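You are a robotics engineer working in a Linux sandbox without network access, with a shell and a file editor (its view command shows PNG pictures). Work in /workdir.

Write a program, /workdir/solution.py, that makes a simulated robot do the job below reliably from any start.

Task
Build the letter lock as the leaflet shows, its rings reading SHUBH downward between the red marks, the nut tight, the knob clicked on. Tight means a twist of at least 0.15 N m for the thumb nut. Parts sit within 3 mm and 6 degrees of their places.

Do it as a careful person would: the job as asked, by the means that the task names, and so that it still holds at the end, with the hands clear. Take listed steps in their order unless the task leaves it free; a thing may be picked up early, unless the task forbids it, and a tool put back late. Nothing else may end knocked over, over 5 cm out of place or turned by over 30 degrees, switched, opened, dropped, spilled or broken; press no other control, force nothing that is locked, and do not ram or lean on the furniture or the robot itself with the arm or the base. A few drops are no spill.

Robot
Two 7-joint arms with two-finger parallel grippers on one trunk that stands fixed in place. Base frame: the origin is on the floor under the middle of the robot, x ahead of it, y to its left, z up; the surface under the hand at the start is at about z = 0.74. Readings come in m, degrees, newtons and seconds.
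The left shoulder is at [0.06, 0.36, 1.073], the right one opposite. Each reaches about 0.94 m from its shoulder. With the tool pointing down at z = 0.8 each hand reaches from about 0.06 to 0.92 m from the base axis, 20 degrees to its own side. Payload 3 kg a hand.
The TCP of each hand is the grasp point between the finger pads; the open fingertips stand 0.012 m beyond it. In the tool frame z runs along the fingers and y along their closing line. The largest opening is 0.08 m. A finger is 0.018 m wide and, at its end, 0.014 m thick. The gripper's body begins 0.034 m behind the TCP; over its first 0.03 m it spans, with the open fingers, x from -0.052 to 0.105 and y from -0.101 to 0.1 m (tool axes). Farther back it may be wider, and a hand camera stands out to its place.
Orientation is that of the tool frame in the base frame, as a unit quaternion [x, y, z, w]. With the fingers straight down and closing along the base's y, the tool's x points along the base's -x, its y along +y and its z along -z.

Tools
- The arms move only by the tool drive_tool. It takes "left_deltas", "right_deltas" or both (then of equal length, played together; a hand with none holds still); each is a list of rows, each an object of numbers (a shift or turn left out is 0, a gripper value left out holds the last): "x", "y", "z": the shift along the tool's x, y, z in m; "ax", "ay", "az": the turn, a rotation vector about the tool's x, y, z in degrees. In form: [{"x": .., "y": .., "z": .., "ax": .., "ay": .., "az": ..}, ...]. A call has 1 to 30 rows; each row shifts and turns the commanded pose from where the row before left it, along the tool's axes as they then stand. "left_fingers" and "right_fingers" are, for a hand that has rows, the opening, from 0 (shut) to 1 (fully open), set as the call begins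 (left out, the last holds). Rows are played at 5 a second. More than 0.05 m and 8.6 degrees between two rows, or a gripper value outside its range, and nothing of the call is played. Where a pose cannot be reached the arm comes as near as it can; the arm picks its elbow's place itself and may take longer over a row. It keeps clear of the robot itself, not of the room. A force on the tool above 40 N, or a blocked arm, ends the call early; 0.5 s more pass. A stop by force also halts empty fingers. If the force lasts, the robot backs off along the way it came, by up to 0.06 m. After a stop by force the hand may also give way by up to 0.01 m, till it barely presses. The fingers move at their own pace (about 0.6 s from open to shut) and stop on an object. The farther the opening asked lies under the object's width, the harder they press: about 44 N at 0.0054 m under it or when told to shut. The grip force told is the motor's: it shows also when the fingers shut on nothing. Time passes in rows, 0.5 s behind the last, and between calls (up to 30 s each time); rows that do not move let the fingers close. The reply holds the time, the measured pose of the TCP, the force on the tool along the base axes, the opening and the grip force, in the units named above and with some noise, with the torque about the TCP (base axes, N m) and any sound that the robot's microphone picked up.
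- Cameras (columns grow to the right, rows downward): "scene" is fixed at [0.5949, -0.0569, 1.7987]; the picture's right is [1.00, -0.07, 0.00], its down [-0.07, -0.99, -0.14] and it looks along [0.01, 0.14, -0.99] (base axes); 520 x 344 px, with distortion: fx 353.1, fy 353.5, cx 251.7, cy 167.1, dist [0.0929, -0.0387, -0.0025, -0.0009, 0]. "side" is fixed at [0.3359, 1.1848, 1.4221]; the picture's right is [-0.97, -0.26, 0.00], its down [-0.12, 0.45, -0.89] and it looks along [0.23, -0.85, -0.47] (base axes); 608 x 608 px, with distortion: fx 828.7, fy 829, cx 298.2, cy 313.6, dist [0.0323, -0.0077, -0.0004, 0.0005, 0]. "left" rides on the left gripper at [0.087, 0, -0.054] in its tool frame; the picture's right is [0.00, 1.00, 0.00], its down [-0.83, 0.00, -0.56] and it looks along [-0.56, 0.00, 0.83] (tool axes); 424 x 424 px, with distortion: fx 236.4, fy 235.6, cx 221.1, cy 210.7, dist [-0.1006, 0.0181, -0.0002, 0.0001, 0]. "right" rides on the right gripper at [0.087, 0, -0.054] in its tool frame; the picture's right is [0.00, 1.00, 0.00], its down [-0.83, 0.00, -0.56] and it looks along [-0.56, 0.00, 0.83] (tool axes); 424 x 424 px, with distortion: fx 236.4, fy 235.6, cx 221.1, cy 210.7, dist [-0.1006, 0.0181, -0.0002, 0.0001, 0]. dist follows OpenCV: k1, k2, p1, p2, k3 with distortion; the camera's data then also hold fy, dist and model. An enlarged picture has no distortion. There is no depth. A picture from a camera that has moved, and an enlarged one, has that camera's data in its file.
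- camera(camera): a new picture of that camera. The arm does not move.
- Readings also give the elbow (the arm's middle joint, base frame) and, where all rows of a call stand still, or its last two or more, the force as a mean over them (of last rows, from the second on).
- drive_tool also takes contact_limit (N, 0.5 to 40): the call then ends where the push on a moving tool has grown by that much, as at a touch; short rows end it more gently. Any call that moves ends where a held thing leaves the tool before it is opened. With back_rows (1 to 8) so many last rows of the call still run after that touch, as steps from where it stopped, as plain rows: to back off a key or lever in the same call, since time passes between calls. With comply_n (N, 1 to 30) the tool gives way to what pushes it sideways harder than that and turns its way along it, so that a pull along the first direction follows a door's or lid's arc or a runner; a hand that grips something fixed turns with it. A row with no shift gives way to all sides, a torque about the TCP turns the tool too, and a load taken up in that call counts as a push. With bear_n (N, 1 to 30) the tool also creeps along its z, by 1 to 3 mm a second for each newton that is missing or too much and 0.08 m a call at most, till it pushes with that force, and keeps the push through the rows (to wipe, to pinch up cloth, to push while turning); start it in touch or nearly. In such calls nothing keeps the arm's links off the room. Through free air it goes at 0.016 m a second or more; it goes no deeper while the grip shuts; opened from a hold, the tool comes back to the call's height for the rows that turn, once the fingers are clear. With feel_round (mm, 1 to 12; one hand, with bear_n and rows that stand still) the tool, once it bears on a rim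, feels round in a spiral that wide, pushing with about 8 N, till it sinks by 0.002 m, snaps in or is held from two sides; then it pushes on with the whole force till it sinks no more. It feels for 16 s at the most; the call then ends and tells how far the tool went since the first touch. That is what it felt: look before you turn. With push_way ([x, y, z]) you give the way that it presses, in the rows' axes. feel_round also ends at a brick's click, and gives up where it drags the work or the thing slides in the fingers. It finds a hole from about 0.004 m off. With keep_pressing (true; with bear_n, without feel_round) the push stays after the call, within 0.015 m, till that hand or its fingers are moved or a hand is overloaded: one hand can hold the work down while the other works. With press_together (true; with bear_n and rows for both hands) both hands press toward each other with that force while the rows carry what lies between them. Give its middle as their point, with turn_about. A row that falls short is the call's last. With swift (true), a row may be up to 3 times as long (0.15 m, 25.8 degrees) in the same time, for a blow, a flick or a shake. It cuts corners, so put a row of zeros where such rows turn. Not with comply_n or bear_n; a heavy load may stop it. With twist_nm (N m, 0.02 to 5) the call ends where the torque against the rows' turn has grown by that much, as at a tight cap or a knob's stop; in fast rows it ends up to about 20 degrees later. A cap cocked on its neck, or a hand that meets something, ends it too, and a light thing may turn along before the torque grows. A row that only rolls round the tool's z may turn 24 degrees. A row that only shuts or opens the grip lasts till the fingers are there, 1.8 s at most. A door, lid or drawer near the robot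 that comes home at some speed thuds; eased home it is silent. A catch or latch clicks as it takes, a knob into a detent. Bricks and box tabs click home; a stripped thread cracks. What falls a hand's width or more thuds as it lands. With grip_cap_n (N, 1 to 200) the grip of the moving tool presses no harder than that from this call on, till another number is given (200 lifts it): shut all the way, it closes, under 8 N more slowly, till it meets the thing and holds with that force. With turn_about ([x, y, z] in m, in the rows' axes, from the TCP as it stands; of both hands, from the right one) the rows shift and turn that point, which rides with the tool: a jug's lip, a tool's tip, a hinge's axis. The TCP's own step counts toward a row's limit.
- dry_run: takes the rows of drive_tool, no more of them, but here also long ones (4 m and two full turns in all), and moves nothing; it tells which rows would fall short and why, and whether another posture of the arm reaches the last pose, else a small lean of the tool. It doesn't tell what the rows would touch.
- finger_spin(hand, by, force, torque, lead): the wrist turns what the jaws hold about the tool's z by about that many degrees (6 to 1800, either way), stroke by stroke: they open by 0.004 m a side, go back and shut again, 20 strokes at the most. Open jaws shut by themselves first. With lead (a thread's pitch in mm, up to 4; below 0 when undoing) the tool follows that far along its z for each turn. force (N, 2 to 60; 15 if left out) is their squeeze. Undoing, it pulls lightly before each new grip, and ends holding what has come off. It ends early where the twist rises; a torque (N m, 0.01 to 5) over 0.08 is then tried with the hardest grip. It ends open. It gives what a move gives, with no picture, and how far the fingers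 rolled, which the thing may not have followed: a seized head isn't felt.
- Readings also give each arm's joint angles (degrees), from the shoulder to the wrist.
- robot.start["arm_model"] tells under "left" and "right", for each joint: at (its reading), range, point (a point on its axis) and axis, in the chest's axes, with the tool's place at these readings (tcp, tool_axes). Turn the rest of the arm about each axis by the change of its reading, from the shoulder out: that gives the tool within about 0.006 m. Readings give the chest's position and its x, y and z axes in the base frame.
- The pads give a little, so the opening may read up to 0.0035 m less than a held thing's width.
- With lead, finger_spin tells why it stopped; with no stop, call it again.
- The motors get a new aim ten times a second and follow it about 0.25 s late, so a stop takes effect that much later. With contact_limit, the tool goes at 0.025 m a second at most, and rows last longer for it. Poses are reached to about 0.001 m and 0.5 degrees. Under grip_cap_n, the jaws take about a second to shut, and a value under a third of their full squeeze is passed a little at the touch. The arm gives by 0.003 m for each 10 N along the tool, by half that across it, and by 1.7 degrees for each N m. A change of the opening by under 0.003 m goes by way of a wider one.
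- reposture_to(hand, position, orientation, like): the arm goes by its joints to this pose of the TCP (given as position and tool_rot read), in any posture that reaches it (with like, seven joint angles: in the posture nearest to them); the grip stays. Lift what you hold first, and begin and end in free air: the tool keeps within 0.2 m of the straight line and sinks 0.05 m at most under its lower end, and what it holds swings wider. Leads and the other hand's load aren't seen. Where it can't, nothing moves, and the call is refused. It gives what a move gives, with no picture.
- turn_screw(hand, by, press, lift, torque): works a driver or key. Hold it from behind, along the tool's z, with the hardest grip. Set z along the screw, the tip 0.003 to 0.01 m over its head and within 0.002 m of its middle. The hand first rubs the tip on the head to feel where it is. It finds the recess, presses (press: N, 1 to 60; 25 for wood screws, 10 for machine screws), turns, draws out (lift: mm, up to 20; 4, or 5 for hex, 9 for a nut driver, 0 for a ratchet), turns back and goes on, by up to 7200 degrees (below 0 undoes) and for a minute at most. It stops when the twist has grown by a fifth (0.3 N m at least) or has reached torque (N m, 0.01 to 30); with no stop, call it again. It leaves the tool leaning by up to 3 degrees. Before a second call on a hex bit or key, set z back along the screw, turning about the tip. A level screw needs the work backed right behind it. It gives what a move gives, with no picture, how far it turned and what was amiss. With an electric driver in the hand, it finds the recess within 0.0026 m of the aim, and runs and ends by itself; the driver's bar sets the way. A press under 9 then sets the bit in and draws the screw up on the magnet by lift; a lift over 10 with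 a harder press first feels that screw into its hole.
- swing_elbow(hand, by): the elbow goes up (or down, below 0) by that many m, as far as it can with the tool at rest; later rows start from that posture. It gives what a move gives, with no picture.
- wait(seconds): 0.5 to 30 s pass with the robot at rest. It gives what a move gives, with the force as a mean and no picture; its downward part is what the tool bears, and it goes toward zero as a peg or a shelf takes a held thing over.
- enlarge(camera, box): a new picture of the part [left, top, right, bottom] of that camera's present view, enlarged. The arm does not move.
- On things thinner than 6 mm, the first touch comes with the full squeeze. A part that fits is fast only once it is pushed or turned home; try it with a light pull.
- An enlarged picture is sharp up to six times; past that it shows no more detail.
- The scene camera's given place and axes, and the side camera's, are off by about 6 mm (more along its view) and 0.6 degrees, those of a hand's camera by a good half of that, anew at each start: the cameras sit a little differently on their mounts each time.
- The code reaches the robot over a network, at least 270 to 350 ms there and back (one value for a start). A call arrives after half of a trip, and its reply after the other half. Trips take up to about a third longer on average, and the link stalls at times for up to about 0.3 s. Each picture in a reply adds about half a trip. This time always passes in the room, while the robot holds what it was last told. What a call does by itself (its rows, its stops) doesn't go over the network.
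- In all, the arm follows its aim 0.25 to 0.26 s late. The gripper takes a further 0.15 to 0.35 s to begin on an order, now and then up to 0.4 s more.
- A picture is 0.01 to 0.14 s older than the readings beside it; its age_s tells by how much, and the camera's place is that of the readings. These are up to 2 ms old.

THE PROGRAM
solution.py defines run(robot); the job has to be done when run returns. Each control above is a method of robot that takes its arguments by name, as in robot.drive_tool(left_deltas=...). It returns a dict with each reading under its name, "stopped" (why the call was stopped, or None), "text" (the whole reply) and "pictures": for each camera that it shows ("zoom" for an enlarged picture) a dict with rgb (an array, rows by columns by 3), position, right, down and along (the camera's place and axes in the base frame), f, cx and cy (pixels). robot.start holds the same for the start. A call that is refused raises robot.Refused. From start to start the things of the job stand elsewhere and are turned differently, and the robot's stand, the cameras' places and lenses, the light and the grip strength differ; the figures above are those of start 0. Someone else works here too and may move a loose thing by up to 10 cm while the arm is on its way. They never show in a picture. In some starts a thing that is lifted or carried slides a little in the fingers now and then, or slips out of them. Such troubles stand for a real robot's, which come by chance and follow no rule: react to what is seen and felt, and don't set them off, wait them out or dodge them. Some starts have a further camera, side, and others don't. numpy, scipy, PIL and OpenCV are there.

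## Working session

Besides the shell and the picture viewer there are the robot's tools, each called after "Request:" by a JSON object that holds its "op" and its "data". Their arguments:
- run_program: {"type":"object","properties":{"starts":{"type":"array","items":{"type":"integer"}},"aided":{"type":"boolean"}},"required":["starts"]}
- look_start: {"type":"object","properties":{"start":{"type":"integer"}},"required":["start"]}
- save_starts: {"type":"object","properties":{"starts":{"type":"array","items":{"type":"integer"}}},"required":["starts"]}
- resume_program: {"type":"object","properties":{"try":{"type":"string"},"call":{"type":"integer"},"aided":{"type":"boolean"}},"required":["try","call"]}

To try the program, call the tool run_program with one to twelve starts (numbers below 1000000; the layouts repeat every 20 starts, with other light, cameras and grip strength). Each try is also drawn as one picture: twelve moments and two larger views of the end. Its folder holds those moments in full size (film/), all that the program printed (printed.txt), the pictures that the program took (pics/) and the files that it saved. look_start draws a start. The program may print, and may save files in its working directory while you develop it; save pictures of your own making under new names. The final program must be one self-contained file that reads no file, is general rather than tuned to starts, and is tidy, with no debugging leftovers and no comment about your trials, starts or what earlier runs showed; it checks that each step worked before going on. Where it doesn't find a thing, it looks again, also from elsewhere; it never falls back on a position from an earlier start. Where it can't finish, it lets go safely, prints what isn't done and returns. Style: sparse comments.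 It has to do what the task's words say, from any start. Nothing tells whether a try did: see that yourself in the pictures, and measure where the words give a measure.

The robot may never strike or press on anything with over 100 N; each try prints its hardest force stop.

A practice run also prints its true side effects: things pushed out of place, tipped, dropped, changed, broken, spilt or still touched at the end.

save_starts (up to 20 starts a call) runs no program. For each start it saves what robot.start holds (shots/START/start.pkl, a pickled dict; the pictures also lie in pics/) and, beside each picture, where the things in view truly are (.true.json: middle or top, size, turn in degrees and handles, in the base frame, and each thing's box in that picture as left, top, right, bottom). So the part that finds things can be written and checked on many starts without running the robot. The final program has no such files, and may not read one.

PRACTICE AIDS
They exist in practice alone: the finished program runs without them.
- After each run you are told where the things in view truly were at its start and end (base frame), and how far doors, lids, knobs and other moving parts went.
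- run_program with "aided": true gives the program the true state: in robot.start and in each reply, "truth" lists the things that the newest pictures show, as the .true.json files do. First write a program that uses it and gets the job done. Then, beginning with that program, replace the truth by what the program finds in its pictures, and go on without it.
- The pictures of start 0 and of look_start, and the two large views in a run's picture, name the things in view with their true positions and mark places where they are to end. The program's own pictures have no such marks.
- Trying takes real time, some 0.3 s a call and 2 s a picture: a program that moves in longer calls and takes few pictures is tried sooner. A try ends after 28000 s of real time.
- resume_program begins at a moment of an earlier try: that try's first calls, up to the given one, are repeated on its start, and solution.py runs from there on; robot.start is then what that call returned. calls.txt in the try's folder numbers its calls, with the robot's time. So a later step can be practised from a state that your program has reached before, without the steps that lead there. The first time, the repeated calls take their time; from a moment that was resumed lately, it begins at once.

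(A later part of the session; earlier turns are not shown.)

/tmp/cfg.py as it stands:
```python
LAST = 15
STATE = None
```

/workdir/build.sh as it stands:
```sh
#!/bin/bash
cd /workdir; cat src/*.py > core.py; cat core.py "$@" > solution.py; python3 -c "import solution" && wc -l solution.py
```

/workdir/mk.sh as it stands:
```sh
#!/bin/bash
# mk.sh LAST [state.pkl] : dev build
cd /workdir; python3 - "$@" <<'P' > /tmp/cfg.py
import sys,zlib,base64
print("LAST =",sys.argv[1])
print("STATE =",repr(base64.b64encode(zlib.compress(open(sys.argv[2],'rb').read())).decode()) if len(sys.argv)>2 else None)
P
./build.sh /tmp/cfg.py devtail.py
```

```bash
cd /workdir && cat src/d_bench.py src/dd_plan.py
```

```text
def grid(half_x, half_y, z, step=0.006):
    return np.array([(x, y, z) for x in np.linspace(-half_x, half_x, int(2 * half_x / step) + 2)
                     for y in np.linspace(-half_y, half_y, int(2 * half_y / step) + 2)])


class Bench:
    """What is known of the mat and of the things on it."""
    NEST = grid(0.058, 0.04, 0.0085) + [0.018, 0, 0]
    HOLDERS = {"bar": grid(0.017, 0.017, 0.007), "plate": grid(0.04, 0.02, 0) + [0.018, 0, 0]}

    def __init__(self):
        self.mat_z = TABLE_Z + MAT_THICKNESS
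        self.mat, self.mat_half = None, None
        self.base = None
        self.loose, self.built, self.holders = [], [], {}

    @property
    def floor(self):
        return self.mat_z + CLEARANCE

    @property
    def levels(self):
        return [self.mat_z, self.mat_z - MAT_THICKNESS]

    @property
    def parts(self):
        return self.loose + self.built + [self.base]

    def find_mat(self, pictures):
        step, corner = 0.003, np.array([0.3, -0.75])
        places = np.dstack([*(np.indices((270, 500)) * step + corner[:, None, None]), np.full((270, 500), self.mat_z)])
        mask = np.zeros(places.shape[:2], np.uint8)
        for picture in pictures:
            pixels = picture.project(places)
            mask |= picture.shows(pixels) & is_mat(picture.sample(cv2.blur(picture.rgb, (5, 5)), pixels))
        _, labels, stats, _ = cv2.connectedComponentsWithStats(cv2.morphologyEx(mask, cv2.MORPH_OPEN, np.ones((5, 5))))
        if len(stats) < 2 or stats[1:, cv2.CC_STAT_AREA].max() * step ** 2 < 0.05:
            raise Trouble("the mat was not found")
        cells = np.argwhere(labels == 1 + stats[1:, cv2.CC_STAT_AREA].argmax()) * step + corner
        skew = (cv2.minAreaRect(cells.astype(np.float32))[2] + 45) % 90 - 45
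        axes = turn("z", skew)
        low, high = np.percentile(cells @ axes[:2, :2], [0.3, 99.7], axis=0)
        self.mat, self.mat_half = pose(axes @ np.r_[(low + high) / 2, 0], axes), (high - low) / 2 + MAT_RIM

    def inside_mat(self, points):
        return (self.mat_half - np.abs(apply(np.linalg.inv(self.mat), points)[..., :2])).min(axis=-1)

    def level(self, points):
        return np.where(self.inside_mat(points) > 0, *self.levels)

    def before_leaflet(self, points):
        """Distance from the plane in which the leaflet leans back behind the mat."""
        local = apply(np.linalg.inv(self.mat), points) - [self.mat_half[0] + 0.046, 0, self.levels[1]]
        return local @ [-np.cos(np.radians(30)), 0, np.sin(np.radians(30))]

    def supports(self, part):
        """Whether there is something to lie on where the part seems to be."""
        on_mat = part.bottom > np.mean(self.levels)
        on_lock = self.base and gap(part.middle, self.base.middle) < 0.055
        return (self.inside_mat(part.middle) * (1 if on_mat else -1) > -0.008 and self.before_leaflet(part.middle) > 0
                and (on_lock or part.bottom < self.mat_z + 0.02))

    def allows(self, part):
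        return self.supports(part) and not (self.base and gap(part.middle, self.base.middle) < 0.045)

    def knows(self, part):
        return any(other.kind.replace("base", "plate") == part.kind and not other.doubted and other.tilt < 3
                   and np.linalg.norm(other.middle - part.middle) < 0.005 for other in self.parts)

    def update(self, picture):
        """Takes over the parts that the picture shows and forgets those that it should show."""
        found = find_upright(picture, FACES, self.levels, self.allows)
        self.loose = found + [old for old in self.loose
                              if not picture.shows(picture.project(old.cloud), 8).all()
                              and not any(new.overlaps(old) for new in found)]
        return found

    def put(self, part):
        """Adds a loose part in place of what it was mistaken for."""
        self.loose = [part] + [old for old in self.loose if np.linalg.norm(old.middle - part.middle) > 0.008
                               and not (old.doubted and old.overlaps(part))]
        return part

    def obstacles(self, ignored):
        rim = grid(*self.mat_half, self.mat_z)
        rim = rim[np.isclose(np.abs(rim[:, :2]), self.mat_half).any(axis=1)]
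        clouds = [part.cloud for part in self.parts if part is not ignored]
        return np.vstack(clouds + list(self.holders.values()) + [apply(self.mat, rim), apply(self.base.frame, self.NEST)])

    def clearance(self, tools, opening, ignored=None):
        """How far the hand keeps from everything at each tool frame; the fingertips may come close from above."""
        boxes, points = hand_boxes(opening), self.obstacles(ignored)
        points = points[np.linalg.norm(points - tools[0][:3, 3], axis=1) < 0.16]
        corners, tips, room = box_corners(boxes), np.arange(8 * len(boxes)) < 16, []
        for tool in tools:
            placed = apply(tool, corners)
            distances = box_distance(boxes, apply(np.linalg.inv(tool), points[points[:, 2] > placed[:, 2].min() - 0.0005]))
            room.append(min(distances.min(initial=1), self.before_leaflet(placed).min(),
                            (placed[:, 2] - self.level(placed) + 0.02 * tips).min()))
        return np.array(room)

    def free_spots(self, part):
        """Places on the mat with room round them, the roomiest near the lock first."""
        points = self.obstacles(part)
        spots = apply(self.mat, grid(*(self.mat_half - 0.04), self.mat_z, 0.02))
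        room = np.array([np.linalg.norm(points[:, :2] - spot[:2], axis=1).min() for spot in spots])
        room -= np.linalg.norm(part.shape.cloud[:, :2], axis=1).max()
        merit = np.minimum(room, 0.045) - 0.1 * np.linalg.norm(spots - self.base.frame[:3, 3] + [0.1, 0, 0], axis=1)
        chosen = []
        for index in np.argsort(-merit):
            if room[index] > 0.015 and all(gap(spots[index], other) > 0.05 for other in chosen):
                chosen.append(spots[index])
        return chosen[:12]


class Grip:
    """Where the pads may take a part, in mm: its width there, the place on it and the room under the fingertips."""

    def __init__(self, width, height, room, along=0, yaws=range(-180, 180, 5)):
        self.width, self.room, self.yaws = width * MM, room * MM, yaws
        self.middle = np.array([along, 0, height]) * MM
        self.opening = self.width + SPARE

    def hold(self, part, yaw, lean):
        """The tool frame, in the part's own, that clears the ground as the part lies now and as it will stand."""
        axes, place = tool_axes(yaw, lean), self.middle
        tips = fingertips(self.opening) @ axes.T
        for up in [part.frame[2, :3], UP][:2 if abs(lean) <= MAX_DIRECT_LEAN else 1]:
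            way = up - (up @ axes[:, 1]) * axes[:, 1]
            lack = (part.shape.cloud @ up).min() + self.room - ((tips + place) @ up).min()
            place = place + max(lack, 0) * way / (way @ up)
        return pose(place, axes)

    def takes(self, part, hold):
        """Whether the pads cover their place and nothing else of the hand touches the part."""
        to_tool = np.linalg.inv(hold)
        boxes = np.vstack([hand_boxes(self.width + 0.001), hand_boxes(self.opening)[:2]])
        return (np.abs(apply(to_tool, self.middle)).max() < 0.011
                and box_distance(boxes, apply(to_tool, part.shape.cloud)).min() > 0)


LEANS = (0, 15, 30, 40)
MAX_DIRECT_LEAN = 100
# A part's first grip is the one with which it is mounted.
GRIPS = {"hub": [Grip(22, 6.5, 3), Grip(32, 0.7, 1.2)], "ring": [Grip(44, 5.2, 1.6)], "spacer": [Grip(26, 4, 1.4)],
         "bar": [Grip(13, 67, 1.5)], "plate": [Grip(28, 4, 1.2, 34, (-180, 0)), Grip(48, 4, 1.2)],
         "nut": [Grip(30.4, 6, 3.2)], "knob": [Grip(17, 7, 3)]}
MEETING_PLACE = np.array([0.5, 0.0, 1.0])


class Plan:
    """One way to take a part: the arm, the grip and the tool's frame on the part, and where it will go."""

    def __init__(self, arm, part, grip, hold, cost, goal=None):
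        self.arm, self.part, self.grip, self.hold, self.cost, self.goal = arm, part, grip, hold, cost, goal

    @property
    def tool(self):
        return self.part.frame @ self.hold

    @property
    def lean(self):
        return round(np.degrees(np.arctan2(self.hold[2, 0], -self.hold[2, 2])))


class Planner:
    def __init__(self, bench, arms):
        self.bench, self.arms, self.failed = bench, arms, []

    def costs(self, tools, opening, ignored=None):
        """How awkward each tool frame is for each arm."""
        tools = np.array(tools)
        room = self.bench.clearance(tools, opening, ignored)
        cost = np.where(room > 0.0025, 150 * np.maximum(0.012 - room, 0), np.inf)
        for tool in self.failed:
            near = np.linalg.norm(tools[:, :3, 3] - tool[:3, 3], axis=1) < 0.012
            cost += 4 * near * (tools[:, :3, 1] @ tool[:3, 1]) ** 6
        costs, free = np.tile(cost, (2, 1)), np.isfinite(cost)
        for arm, row in zip(self.arms, costs if free.any() else []):
            raised = [arm.raised(tool, self.bench.floor) for tool in tools[free]]
            strain = np.maximum(arm.chain.inverse(tools[free])[1], arm.chain.inverse(raised)[1])
            row[free] += np.where(strain < 1.6, 2 * strain + 3 * strain ** 3, np.inf)
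            row += 3 * gap(tools[0, :3, 3], arm.chain.points[0])
        return costs

    def direct(self, part, step, ignored=None):
        """The easiest way to carry an upright part to its seat with one grip, if there is one."""
        grip, seat = GRIPS[part.kind][0], self.bench.base.frame @ step.seat
        yaws, shape = np.array(grip.yaws), (2, len(step.leans), len(grip.yaws))
        holds = np.array([grip.hold(part, yaw, lean) for lean in step.leans for yaw in yaws])
        pick, place = (self.costs(frame @ holds, grip.opening, ignored or part).reshape(shape)
                       for frame in (part.frame, seat))
        spin = wrap(yaws[None] - yaws[:, None])
        if step.letter or part.spin:
            extra = np.where(spin == 0, 0, np.inf if part.spin else 8 + 0.02 * np.abs(spin))
        else:
            extra = 0.002 * np.abs(wrap(spin + bearing(seat[:3, 0]) - bearing(part.frame[:3, 0])))
        total = pick[..., None] + place[..., None, :] + extra
        if not np.isfinite(total.min()):
            return None
        arm, lean, start, end = np.unravel_index(total.argmin(), total.shape)
        return Plan(self.arms[arm], part, grip, holds[lean * len(yaws) + start], total.min(),
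                    seat @ pose(axes=turn("z", spin[start, end])))

    def picks(self, part):
        """All the ways to take the part as it lies, the easiest first."""
        plans = []
        for rank, grip in enumerate(GRIPS[part.kind]):
            ways = [(yaw, lean) for yaw in grip.yaws if yaw % 10 == 0 for lean in range(-180, 180, 5)]
            ups = np.array([part.frame[2, :3] @ tool_axes(*way) for way in ways])
            holds = [grip.hold(part, *way) for way, up in zip(ways, ups) if up[2] < -0.6 and abs(up[1]) < 0.45]
            holds = [hold for hold in holds if grip.takes(part, hold)]
            for arm, costs in zip(self.arms, self.costs(part.frame @ holds, grip.opening, part) if holds else []):
                plans += [Plan(arm, part, grip, hold, cost + rank + 10 * abs((part.frame @ hold)[2, 1]))
                          for hold, cost in zip(holds, costs) if np.isfinite(cost)]
        return sorted(plans, key=lambda plan: plan.cost)

    def spots(self, part, step):
        """Free places on the mat, those first from which the part can go straight to its seat."""
        axes = (self.bench.base.frame @ step.seat)[:3, :3]
        spots = [pose(spot, axes) for spot in self.bench.free_spots(part)]
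        good = (spot for spot in spots if self.direct(Part(part.kind, spot), step, part))
        return list(itertools.islice(good, 4)) or spots

    def rest(self, plan, spots):
        """The easiest frame in which to leave the part on one of the spots: upright, or so nearly that it settles."""
        part, best = plan.part, (np.inf, None)
        tips = (0,) if part.kind == "bar" or part.spin else (0, -9, 9, -18, 18)
        ways = [(spin, tip) for spin in ((0, -20, 20) if part.spin else range(-180, 180, 20)) for tip in tips]
        attitude = [turn("z", spin) @ rotation(tip * plan.hold[:3, 1]) for spin, tip in ways]
        extra = [0.3 * abs(tip) + 0.05 * abs(spin) * bool(part.spin) for spin, tip in ways]
        for spot in spots if abs(plan.lean) <= MAX_DIRECT_LEAN else []:
            goals = np.array([spot @ pose(-(part.shape.cloud @ axes[2]).min() * UP, axes) for axes in attitude])
            costs = self.costs(goals @ plan.hold, plan.grip.opening, part)[self.arms.index(plan.arm)] + extra
            if costs.min() < best[0]:
                best = costs.min(), goals[costs.argmin()]
        return best[1]

    def handover(self, plan):
        """How the other hand can take the part from its top: a plan whose goal is where the hands meet."""
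        taker, upright = self.arms[1 - self.arms.index(plan.arm)], Part(plan.part.kind, np.eye(4))
        giver = apply(plan.hold, box_points(hand_boxes(plan.grip.opening)[:8]))
        side = np.sign(taker.home[1, 3])
        meetings = np.array([pose(MEETING_PLACE, turn("z", 90 * side + heading) @ turn("y", tilt) @ turn("z", spin))
                             for heading in (-25, 0, 25) for tilt in (50, 70, 90, 110) for spin in range(0, 360, 15)])
        giving = plan.arm.chain.inverse(meetings @ plan.hold)[1]
        giving[side * (meetings @ plan.hold)[:, 1, 2] < 0.5] = np.inf
        options = []
        for grip in GRIPS[upright.kind]:
            for yaw, lean in itertools.product((yaw for yaw in grip.yaws if yaw % 10 == 0), (0, 20)):
                hold = grip.hold(upright, yaw, lean)
                local = apply(np.linalg.inv(hold), giver)
                boxes = np.vstack([hand_boxes(grip.opening), hand_boxes(grip.width)[:2]])
                room = box_distance(boxes, local).min()
                if room > 0.003 and grip.takes(upright, hold):
                    costs = giving + taker.chain.inverse(meetings @ hold)[1] + 0.005 * lean + 80 * max(0.006 - room, 0)
                    options.append(Plan(taker, plan.part, grip, hold, costs.min(), meetings[costs.argmin()]))
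        return min((option for option in options if option.cost < 1.5), key=lambda option: option.cost, default=None)

    def relay(self, part, spots):
        """Plans that take the part to one of the spots and leave it upright: of one hand, or of one and the other."""
        picks = {}
        for plan in self.picks(part):
            picks.setdefault((plan.arm, plan.grip, plan.lean), plan)
        for plan in sorted(picks.values(), key=lambda plan: plan.cost + 0.05 * abs(plan.lean)):
            if self.rest(plan, spots) is not None:
                return [plan]
        for plan in sorted(picks.values(), key=lambda plan: plan.cost - 0.05 * abs(plan.lean)):
            second = self.handover(plan) if abs(plan.lean) > MAX_DIRECT_LEAN else None
            if second and self.rest(second, spots) is not None:
                return [plan, second]
        raise Trouble(f"the {part.kind} cannot be reached")
```

```bash
cd /workdir && cat src/e_job.py
```

```text
WORD = "SHUBH"
NUT_TWIST = 0.25
THREAD_PITCH = 1.25
TIP_HEIGHT = 0.097
LETTER_TOLERANCE = 2.5
ATTEMPTS = 12
MAT_SURVEY = (0.55, 0.78), (0.42, 0.21, 0.0, -0.21, -0.42)
TABLE_SURVEY = (0.36, 0.59, 0.8), (0.54, 0.32, 0.11, -0.11, -0.32, -0.54)


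class Step:
    """A part's seat on the base, the height at which it starts to enter, and the last stretch that takes force."""

    def __init__(self, kind, height, mouth=TIP_HEIGHT, along=0.0, letter=None, leans=LEANS, forced=0.0):
        self.kind, self.letter, self.leans, self.depth, self.forced = kind, letter, leans, mouth - height, forced
        self.seat = pose([along, 0, height], turn("z", -90 if letter else 0))

    def __str__(self):
        return f"ring {self.letter}" if self.letter else self.kind


def leaflet():
    steps = []
    for level, letter in enumerate(reversed(WORD)):
        foot = Plate.height + level * SHAPES["hub"].height
        steps += [Step("hub", foot), Step("ring", foot + 0.0014, foot + SHAPES["hub"].height, letter=letter)]
    return steps + [Step("spacer", 0.07), Step("bar", 0.001, 0.008, Plate.span), Step("plate", 0.078),
                    Step("nut", 0.086, leans=(0,), forced=0.008), Step("knob", 0.087, along=Plate.span, forced=0.003)]


class Lookout:
    """Moves the hand cameras about to find the parts."""

    def __init__(self, bench, arms):
        self.bench, self.arms, self.active = bench, arms, arms[0]

    def use(self, arm):
        """Sends all arms but this one out of the way."""
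        self.active = arm or self.active
        for other in self.arms:
            if other is not arm and other.off(other.home) > 0.02:
                other.travel(other.home, self.bench.floor)
        return arm

    def overview(self, place, distance=0.30, half=0.125, **options):
        arm = self.use(min(self.arms, key=lambda arm: gap(place, arm.chain.points[0])))
        arm.travel(arm.best_viewpoint(place, distance, rise=8, **options), self.bench.floor)
        return arm, arm.look(place, half)

    def side_view(self, arm, place, half, round_by=0, distance=0.19):
        wanted = unit(turn("z", round_by) @ unit((place - arm.chain.points[0]) * [1, 1, 0]) - UP)
        self.use(arm).travel(arm.best_viewpoint(place, distance, wanted, rise=-10), self.bench.floor)
        return arm.look(place, half)

    def survey(self, xs, ys):
        return [self.overview(np.array([x, y, self.bench.mat_z]), 0.34, 0.15, yaws=(-90, 0, 90))
                for row, y in enumerate(ys) for x in (xs[::-1] if row % 2 else xs)]

    def map_parts(self, views, kinds=FACES):
        self.bench.loose = distinct([part for _, picture in views
                                     for part in find_upright(picture, kinds, self.bench.levels, self.bench.allows)])
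        note("map", " ".join(f"{p.kind[:2]}{p.support * 100:.0f}" for p in sorted(self.bench.loose, key=lambda p: p.kind)))  #D

    def calibrate(self, arm):
        """Finds how the arm's camera is mounted from views all round a hub or ring; returns the mat's height."""
        side = np.sign(arm.home[1, 3])
        parts = sorted(self.bench.loose, key=lambda part: gap(part.middle, [0.55, 0.2 * side]))
        for part in [part for part in parts if part.frame[2, 3] == self.bench.mat_z][:4]:
            pictures = []
            for yaw, lean, distance, rise in ((-70, 0, 0.22, 0), (-70, 30, 0.22, 0), (0, 10, 0.34, 25),
                                              (0, -10, 0.22, -20), (70, 0, 0.22, 0), (85, 40, 0.2, -15),
                                              (85, 40, 0.33, 20)):
                tool = arm.viewpoint(part.middle, distance, side * yaw, lean, rise)[0]
                if arm.chain.inverse([arm.raised(tool, self.bench.floor)])[1][0] < 1:
                    self.use(arm).travel(tool, self.bench.floor)
                    pictures.append(arm.look(part.middle, part.shape.radius + 0.016))
            if len(pictures) >= 5:
                mounting, frame, support = fit_mounting(pictures, part.shape, part.frame, arm.mounting)
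                note("cal", arm.side, mounting[:3, 3] / MM, rotation_vector(mounting[:3, :3]), frame[:3, 3] / MM, support)  #D
                if support > 0.5:
                    arm.mounting = mounting
                    return frame[2, 3]
        raise Trouble(f"the {arm.side} camera could not be calibrated")

    def find_base(self):
        plates = sorted((part for part in self.bench.loose if part.kind == "plate"), key=lambda part: part.middle[0])
        for round_by, rough in itertools.product((0, 60, -60), plates):
            arm, above = self.overview(rough.middle, 0.26, 0.07)
            for part in find_upright(above, ["plate"], self.bench.levels, self.bench.allows):
                aslant = self.side_view(arm, part.middle + 0.04 * UP, 0.07, round_by, 0.26)
                guess = shifted(part.frame, (self.bench.mat_z + STANDS["base"] - part.frame[2, 3]) * UP)
                frame, support = fit_shape([above, aslant], SHAPES["base"], guess, SLIDE + RISE + SPIN)
                tip = fit_shape([aslant], TIP, shifted(frame, (TIP_HEIGHT - TIP.height) * UP), SLIDE, 0.002)[1]
                note("base", frame[:3, 3] / MM, bearing(frame[:3, 0]), support, tip)  #D
                if support > 0.33 and tip > 0.33:
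                    self.bench.base = Part("base", pose([*frame[:2, 3], guess[2, 3]], frame[:3, :3]))
                    self.bench.loose = [part for part in self.bench.loose if self.bench.allows(part)]
                    return
        raise Trouble("the spindle was not found")

    def prepare(self, survey):
        self.use(None)
        views = self.survey(*survey)
        self.bench.find_mat([picture for _, picture in views])
        self.map_parts(views, ["ring", "hub"])
        self.bench.mat_z = min(self.calibrate(arm) for arm in self.arms[::-1])
        for arm, picture in views:
            picture.mount(arm.mounting)
        self.map_parts(views)
        self.find_base()

    def locate(self, step, astray):
        """A loose part for this step, as fresh pictures show it; one that went astray near that place comes first."""
        part = self.find_astray(step, [self.overview(astray)]) if astray is not None else None
        part = part or self.find_known(step)
        for survey in (MAT_SURVEY, TABLE_SURVEY):
            if not part:
                views = self.survey(*survey)
                self.map_parts(views)
                part = self.find_known(step) or self.find_astray(step, views)
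        if not part:
            raise Trouble(f"no {step.kind} was found")
        return part

    def find_known(self, step):
        def rank(part):
            by_lock = gap(part.middle, self.bench.base.middle) < 0.085
            return part.middle[0] + 0.3 * abs(part.middle[1]) - 2 * min(part.clarity, 0.85) - 0.2 * by_lock

        for old in sorted((part for part in self.bench.loose if part.kind == step.kind), key=rank):
            arm, above = self.overview(old.middle)
            found = [part for part in self.bench.update(above) if part.kind == step.kind]
            for part in sorted(found, key=lambda part: gap(part.middle, old.middle)):
                seen = self.examine(arm, part, above, step.letter)
                if seen:
                    return seen
                part.doubted = True
        return None

    def find_astray(self, step, views):
        bench, places = self.bench, []
        levels = bench.levels + [part.cloud[:, 2].max() for part in bench.built[-1:]]
        for arm, above in views:
            for guesses in find_fallen(above, step.kind, levels, lambda part: bench.supports(part) and not bench.knows(part)):
                taken = any(other.overlaps(guesses[0]) and not other.doubted for other in bench.parts)
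                places.append((guesses[0].clarity * (0.7 if taken else 1), arm, above, guesses))
        for merit, arm, above, guesses in sorted(places, key=lambda place: -place[0])[:3 + len(views) // 2]:
            aslant = [self.side_view(arm, guesses[0].middle, guesses[0].size + 0.025, angle) for angle in (-50, 50)]
            part = settle(above, aslant, guesses)
            note("astray", step.kind, merit, part.middle / MM, "tilt", part.tilt, part.clarity, bench.knows(part))  #D
            show(aslant[0], [(part.shape, part.frame)])  #D
            if part.clarity > 0.62 and not bench.knows(part):
                if part.tilt > 4:
                    return bench.put(part)
                level = Part(part.kind, pose(part.frame[:3, 3], turn("z", bearing(part.frame[:3, 0]))))
                seen = self.examine(arm, level, above, step.letter)
                if seen:
                    return seen
        return None

    def examine(self, arm, part, above, letter):
        """Confirms a part that lies flat from the side and finds what it stands on and how it is turned."""
        freedom, bench = SLIDE + RISE + part.spin, self.bench
        for round_by in (0, 55):
            aslant = self.side_view(arm, part.middle, part.size + 0.014, round_by)
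            seen = part.fitted([aslant], freedom, 0.009)
            change = orientation(aslant, seen, letter) if seen.clarity > 0.4 else None
            if change is not None:
                seen = Part(part.kind, seen.frame @ change).fitted([aslant], freedom)
            note("examine", part.kind, seen.frame[:3, 3] / MM, seen.clarity, "tilt", seen.tilt)  #D
            show(aslant, [(part.shape, seen.frame)])  #D
            if change is not None and seen.clarity > 0.65:
                seen = Part(part.kind, part.frame @ change).fitted([above, aslant], freedom, 0.009)
                drops = np.array(bench.levels + [bench.mat_z + STANDS.get(part.kind, 0)]) - seen.bottom
                if np.abs(drops).min() < 0.003:
                    seen.frame = shifted(seen.frame, drops[np.abs(drops).argmin()] * UP)
                return bench.put(seen)
        return None

    def seated(self, step):
        """The step's part if it is on its seat or just over it, a ring with its x to its letter."""
        seat = Part(step.kind, shifted(self.bench.base.frame @ step.seat, step.forced / 2 * UP))
        freedom = [(1, 0, 0, 0, 0, 0), (0, 1, 0, 0, 0, 0), (0, 0, 0.3 + step.forced / MM, 0, 0, 0)] + seat.spin
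        for round_by in (0, 55):
            picture = self.side_view(self.active, seat.middle, seat.size + 0.014, round_by)
            part = seat.fitted([picture], freedom, 0.003 + step.forced / 2)
            note("seated", (part.frame - self.bench.base.frame @ step.seat)[:3, 3] / MM, part.clarity)  #D
            show(picture, [(part.shape, part.frame)])  #D
            if part.clarity > 0.55 and gap(part.middle, seat.middle) < 0.0035:
                change = orientation(picture, part, step.letter) if step.letter else np.eye(4)
                if change is not None and change[2, 2] > 0:
                    place = seat.frame[:3, 3] + (part.frame - seat.frame)[2, 3] * UP * bool(step.forced)
                    return Part(step.kind, pose(place, (part.frame @ change)[:3, :3]))
        return None


class Job:
    def __init__(self, robot):
        self.bench, self.arms = Bench(), [Arm(robot, "left"), Arm(robot, "right")]
        self.lookout, self.planner = Lookout(self.bench, self.arms), Planner(self.bench, self.arms)
        self.steps = leaflet()
        self.source, self.astray = None, None

    def take(self, plan):
        arm, part, across = self.lookout.use(plan.arm), plan.part, plan.tool[:3, 1]
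        way = unit(UP - across[2] * across)
        arm.travel(shifted(plan.tool, 0.035 * way), self.bench.floor, opening=plan.grip.opening)
        arm.move([shifted(plan.tool, 0.035 * way)], step=0.02, rest=1)
        seen = part.fitted([arm.look(part.middle, part.size + 0.016)], SLIDE + RISE + part.spin, 0.008)
        note("pick", part.kind, arm.side, bearing(-plan.tool[:3, 0]), plan.lean, (seen.frame - part.frame)[:3, 3] / MM, seen.clarity, "cost", plan.cost)  #D
        if seen.clarity < 0.45 or gap(seen.middle, part.middle) > 0.003:
            raise Trouble(f"the {part.kind} is no longer where it was seen")
        part.frame = pose([*seen.frame[:2, 3], part.frame[2, 3]], seen.frame[:3, :3])
        self.planner.failed.append(plan.tool)
        self.grip(plan, part.frame, way)
        self.planner.failed.pop()
        self.bench.loose.remove(part)
        self.source = part.frame
        if part.kind in STANDS and part.bottom > self.bench.mat_z + 0.002 and part.tilt < 3:
            self.bench.holders[part.kind] = apply(part.frame, Bench.HOLDERS[part.kind])

    @staticmethod
    def grip(plan, frame, way):
        arm, kind, tool = plan.arm, plan.part.kind, frame @ plan.hold
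        if not (arm.steer(tool, [0.02, 0.006], 0.003, 4, way) and arm.steer(tool, [0.002, 0], 0.0007, 4, way)):
            if (arm.pose - tool)[:3, 3] @ way > 0.002:
                raise Trouble(f"the fingers met something on their way to the {kind}")
            arm.move([shifted(arm.aim, 0.0007 * way)])
        held = np.linalg.inv(arm.pose) @ frame
        held[1, 3] = 0
        arm.set_fingers(0)
        note("grip", arm.opening / MM, arm.reading("gripper_force"), arm.reading("ft_force"))  #D
        if not -0.0045 < arm.opening - plan.grip.width < 0.002:
            raise Trouble(f"the grip on the {kind} failed")
        arm.held, arm.grip = Part(kind, held), plan.grip

    def lift(self, arm):
        arm.move([shifted(arm.aim, 0.02 * UP)], step=0.004)

    def release(self, arm):
        arm.let_go()
        arm.move([shifted(arm.aim, 0.015 * UP)], step=0.005)

    def put_down(self, arm, goal):
        part, tool = Part(arm.held.kind, goal, arm.held.support), goal @ np.linalg.inv(arm.held.frame)
        arm.travel(tool, self.bench.floor)
        arm.move([shifted(tool, 0.03 * UP)], step=0.02)
        if arm.steer(tool, [0.005], 0.003, 4):
            arm.steer(tool, [-0.006], 0.0005, 2.5)
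        note("put", goal[:3, 3] / MM, part.tilt, (arm.pose - tool)[:3, 3] / MM)  #D
        self.release(arm)
        self.astray = part.middle if part.tilt > 20 else None
        self.bench.put(Part(part.kind, goal, PLAIN_SUPPORT[part.kind]))

    def hand_over(self, giver, plan):
        """Turns the part over by passing it to the other hand."""
        taker = plan.arm
        giver.travel(giver.home, self.bench.floor)
        try:
            giver.swing(plan.goal @ np.linalg.inv(giver.held.frame))
            frame = giver.pose @ giver.held.frame
            way = -(frame @ plan.hold)[:3, 2]
            taker.set_fingers(plan.grip.opening)
            taker.swing(shifted(frame @ plan.hold, 0.1 * way))
            self.grip(plan, frame, way)
            giver.let_go()
        finally:
            for arm in sorted(self.arms, key=lambda arm: bool(arm.held)):
                if not arm.held:
                    arm.let_go()
                if gap(arm.pose[:3, 3], MEETING_PLACE) < 0.15:
                    arm.follow([arm.aim @ pose(-0.06 * UP)], step=0.01)
                    arm.swing(arm.home)

    def relay(self, part, step):
        """Moves a part to a free spot and leaves it upright there."""
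        spots = self.planner.spots(part, step)
        plans = self.planner.relay(part, spots)
        self.take(plans[0])
        self.lift(plans[0].arm)
        if len(plans) > 1:
            self.hand_over(plans[0].arm, plans[1])
        self.put_down(self.lookout.use(plans[-1].arm), self.planner.rest(plans[-1], spots))

    @staticmethod
    def check_hold(arm, picture):
        """Measures where the part now sits between the fingers."""
        tool, to_tool = arm.pose, np.linalg.inv(arm.pose)
        expected = Part(arm.held.kind, tool @ arm.held.frame)

        def behind_hand(points):
            x, y, z = apply(to_tool, points).T
            return (np.abs(y) > arm.grip.width / 2 - 0.001) & (np.abs(x + 0.008) < 0.022) | (z < -0.026 - 0.39 * x)

        part = expected.fitted([picture], SLIDE, 0.002, behind_hand)
        note("hold", (part.frame - expected.frame)[:3, 3] / MM, part.clarity, arm.opening / MM, truth_of(expected, tool))  #D
        show(picture, [(part.shape, part.frame)])  #D
        if part.clarity < 0.6 or gap(part.middle, expected.middle) > 0.002:
            x, y, z = tool[:3, :3].T
            freedom = [(*(3 * x), 0, 0, 0), (*(0.5 * y), 0, 0, 0), (*(2 * z), 0, 0, 0), (0, 0, 0, *(2 * y))]
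            slid = expected.fitted([picture], freedom, 0.008, behind_hand)
            note("SLID", (slid.frame - expected.frame)[:3, 3] / MM, rotation_vector(slid.frame[:3, :3] @ expected.frame[:3, :3].T), slid.clarity)  #D
            show(picture, [(part.shape, slid.frame)])  #D
            part = slid if slid.clarity > part.clarity + 0.1 else part
        if part.clarity < 0.42:
            raise Trouble(f"the {part.kind} has shifted in the fingers")
        arm.held.frame = to_tool @ part.frame

    @staticmethod
    def lower(arm, tool, depth):
        """Slides the held part from over the mouth down to its seat, shifting it a little where it catches."""
        arm.steer(tool, [depth + 0.005, depth + 0.002], 0.001, 4)
        slow = np.arange(depth - 0.001, max(depth - 0.014, 0.002), -0.003)
        fast = np.linspace(depth - 0.013, 0.003, int(depth / 0.025) + 2)[1:] if depth > 0.017 else []
        for aside in [np.zeros(3), *circle(0.0008, 0, 4), *circle(0.0016, 0, 7)]:
            aimed, height = shifted(tool, aside), arm.pose[2, 3] - tool[2, 3]
            if (arm.steer(aimed, [h for h in slow if h < height], 0.0005, 4)
                    and arm.steer(aimed, [h for h in fast if h < height], 0.002, 6)):
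                arm.steer(aimed, [-0.008], 0.0004, 2.5)
            height = arm.pose[2, 3] - tool[2, 3]
            note("lower", (arm.pose - tool)[:3, 3] / MM, arm.reading("ft_force"))  #D
            if height < 0.004:
                return
            arm.move([shifted(arm.aim, 0.002 * UP)], step=0.001)
        raise Trouble(f"the {arm.held.kind} stopped {height / MM:.0f} mm over its seat")

    def mount(self, arm, step, seat):
        """Carries the held part to the lock, lines it up with the spindle or the bar and lowers it."""
        tip = shifted(seat, (self.bench.base.frame[2, 3] + TIP_HEIGHT - TIP.height - seat[2, 3]) * UP)
        tool = seat @ np.linalg.inv(arm.held.frame)
        back = -unit(tool[:3, 0] * [1, 1, 0]) * (arm.held.shape.radius + 0.012)
        arm.travel(shifted(tool, back), tip[2, 3] + 0.022)
        picture = arm.look(apply(arm.pose, arm.held.middle) - 0.25 * back, arm.held.size + 0.022)
        self.check_hold(arm, picture)
        if step.kind not in ("bar", "plate"):
            frame, support = fit_shape([picture], TIP, tip, SLIDE, 0.002)
            note("tip", (frame - tip)[:3, 3] / MM, support)  #D
            if support > 0.5 and gap(frame[:3, 3], tip[:3, 3]) < 0.003:
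                seat = shifted(seat, frame[:3, 3] - tip[:3, 3])
                self.bench.base.frame = shifted(self.bench.base.frame, frame[:3, 3] - tip[:3, 3])
        tool = shifted(seat, step.forced * UP) @ np.linalg.inv(arm.held.frame)
        arm.move([shifted(tool, (arm.aim[2, 3] - tool[2, 3]) * UP)], step=0.01)
        if not arm.steer(tool, [step.depth - step.forced + 0.008], 0.003, 4):
            raise Trouble(f"the {step} met something on its way down")
        self.lower(arm, tool, step.depth - step.forced)

    @staticmethod
    def screw(arm):
        """Runs the nut down till it resists the twist twice in a row."""
        arm.held, stops = None, 0
        for _ in range(12):
            stopped = arm.call("finger_spin", hand=arm.side, by=360, force=15, torque=NUT_TWIST, lead=THREAD_PITCH)
            arm.aim = arm.pose
            note("spin", arm.pose[:3, 3] / MM, arm.opening / MM, arm.reply["fingers rolled"], arm.reply["strokes"], arm.reply.get("heard"))  #D
            stops = stops + 1 if "torque asked for" in (stopped or "") else 0
            if stops == 2:
                return
        raise Trouble("the nut does not get tight")

    @staticmethod
    def click(arm):
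        """Presses the knob on till it holds against a light pull."""
        for force in (8, 16, 26):
            arm.follow([shifted(arm.aim, -0.008 * UP)], step=0.0005, contact_limit=force)
            home = arm.pose[2, 3]
            note("click", arm.pose[:3, 3] / MM, arm.reply.get("heard"))  #D
            resisted = arm.follow([shifted(arm.aim, 0.004 * UP)], step=0.0004, contact_limit=2.5)
            note("pull", arm.pose[:3, 3] / MM, bool(resisted), arm.reply.get("heard"))  #D
            if resisted and not arm.lost and arm.pose[2, 3] < home + 0.0015:
                arm.follow([shifted(arm.aim, -0.004 * UP)], step=0.0005, contact_limit=4)
                return
        raise Trouble("the knob does not click on")

    def advance(self, step, part, on_seat):
        """Mounts and fastens the part, or else moves it to where that can be done; tells which it did."""
        plan = self.planner.direct(part, step) if part.tilt < 3 else None
        self.astray = part.middle if on_seat or part.tilt >= 3 else None
        if not plan:
            self.relay(part, step)
            return False
        self.take(plan)
        if not (on_seat and step.forced):
            self.lift(plan.arm)
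            self.mount(plan.arm, step, plan.goal)
        self.astray = plan.goal[:3, 3]
        if step.kind == "nut":
            self.screw(plan.arm)
        if step.kind == "knob":
            self.click(plan.arm)
        self.release(plan.arm)
        return True

    def recover(self, step):
        """Leaves both hands empty, with whatever they held set down."""
        for arm in self.arms:
            if arm.held and not arm.lost:
                stuck = arm.follow([arm.raised(arm.aim, self.bench.floor)], step=0.004, contact_limit=8)
                if not stuck:
                    plan = Plan(arm, arm.held, arm.grip, np.linalg.inv(arm.held.frame), 0)
                    goal = self.planner.rest(plan, self.planner.spots(arm.held, step))
                    self.put_down(arm, self.source if goal is None else goal)
            if arm.held:
                self.astray = np.r_[arm.pose[:2, 3], self.bench.mat_z]
            arm.let_go()

    def fit(self, step):
        tried = mounted = troubled = False
        for _ in range(ATTEMPTS):
            try:
                if troubled:
                    self.recover(step)
                troubled, part = False, self.lookout.seated(step) if tried else None
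                seat = self.bench.base.frame @ step.seat
                if part and step.letter:  #D
                    note("letter", wrap(bearing(part.frame[:3, 0]) - bearing(seat[:3, 0])))  #D
                if part and self.is_done(step, part, seat, mounted):
                    self.bench.built.append(Part(step.kind, seat))
                    self.astray = None
                    return
                tried, mounted = True, False
                mounted = self.advance(step, self.bench.put(part) if part else self.lookout.locate(step, self.astray), bool(part))
            except Trouble as trouble:
                print(f"{step}: {trouble}")
                note("TROUBLE", trouble)  #D
                troubled = True
        raise Trouble(f"the {step} could not be fitted")

    @staticmethod
    def is_done(step, part, seat, mounted):
        if step.forced:
            return mounted and part.frame[2, 3] < seat[2, 3] + 0.003
        return not step.letter or angle_between(part.frame[:3, 0], seat[:3, 0]) < LETTER_TOLERANCE
```

```bash
cd /workdir && ./mk.sh 15 && cat stats.py
```

```text
1603 solution.py
import sys,re,collections,glob
D=collections.defaultdict(list)
for r in sys.argv[1:]:
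    kind=None
    for l in open(r+'/log.txt'):
        w=re.sub(r'\[[^\]]*\]','V',l).split()
        if len(w)<3: continue
        if w[2]=='==': kind=w[5]
        try:
            if w[2] in('seated','hold','tip'): D[w[2],kind].append(float(w[4]))
            if w[2]=='examine': D[w[2],kind].append(float(w[5]))
            if w[2]=='pick': D[w[2],kind].append(float(w[8]))
            if w[2]=='read': D['read','ring'].append(float(w[3]))
            if w[2]=='letter': D['letter','ring'].append(-abs(float(w[3])))
        except Exception as e: pass
for a in ('examine','pick','hold','tip','seated','read','letter'):
    print(a,' | '.join(f"{k[1]} "+' '.join(f'{x:.2f}'.replace('0.','.',1) for x in sorted(v)[:3])+f' ~{sorted(v)[len(v)//2]:.2f}' for k,v in D.items() if k[0]==a))
```

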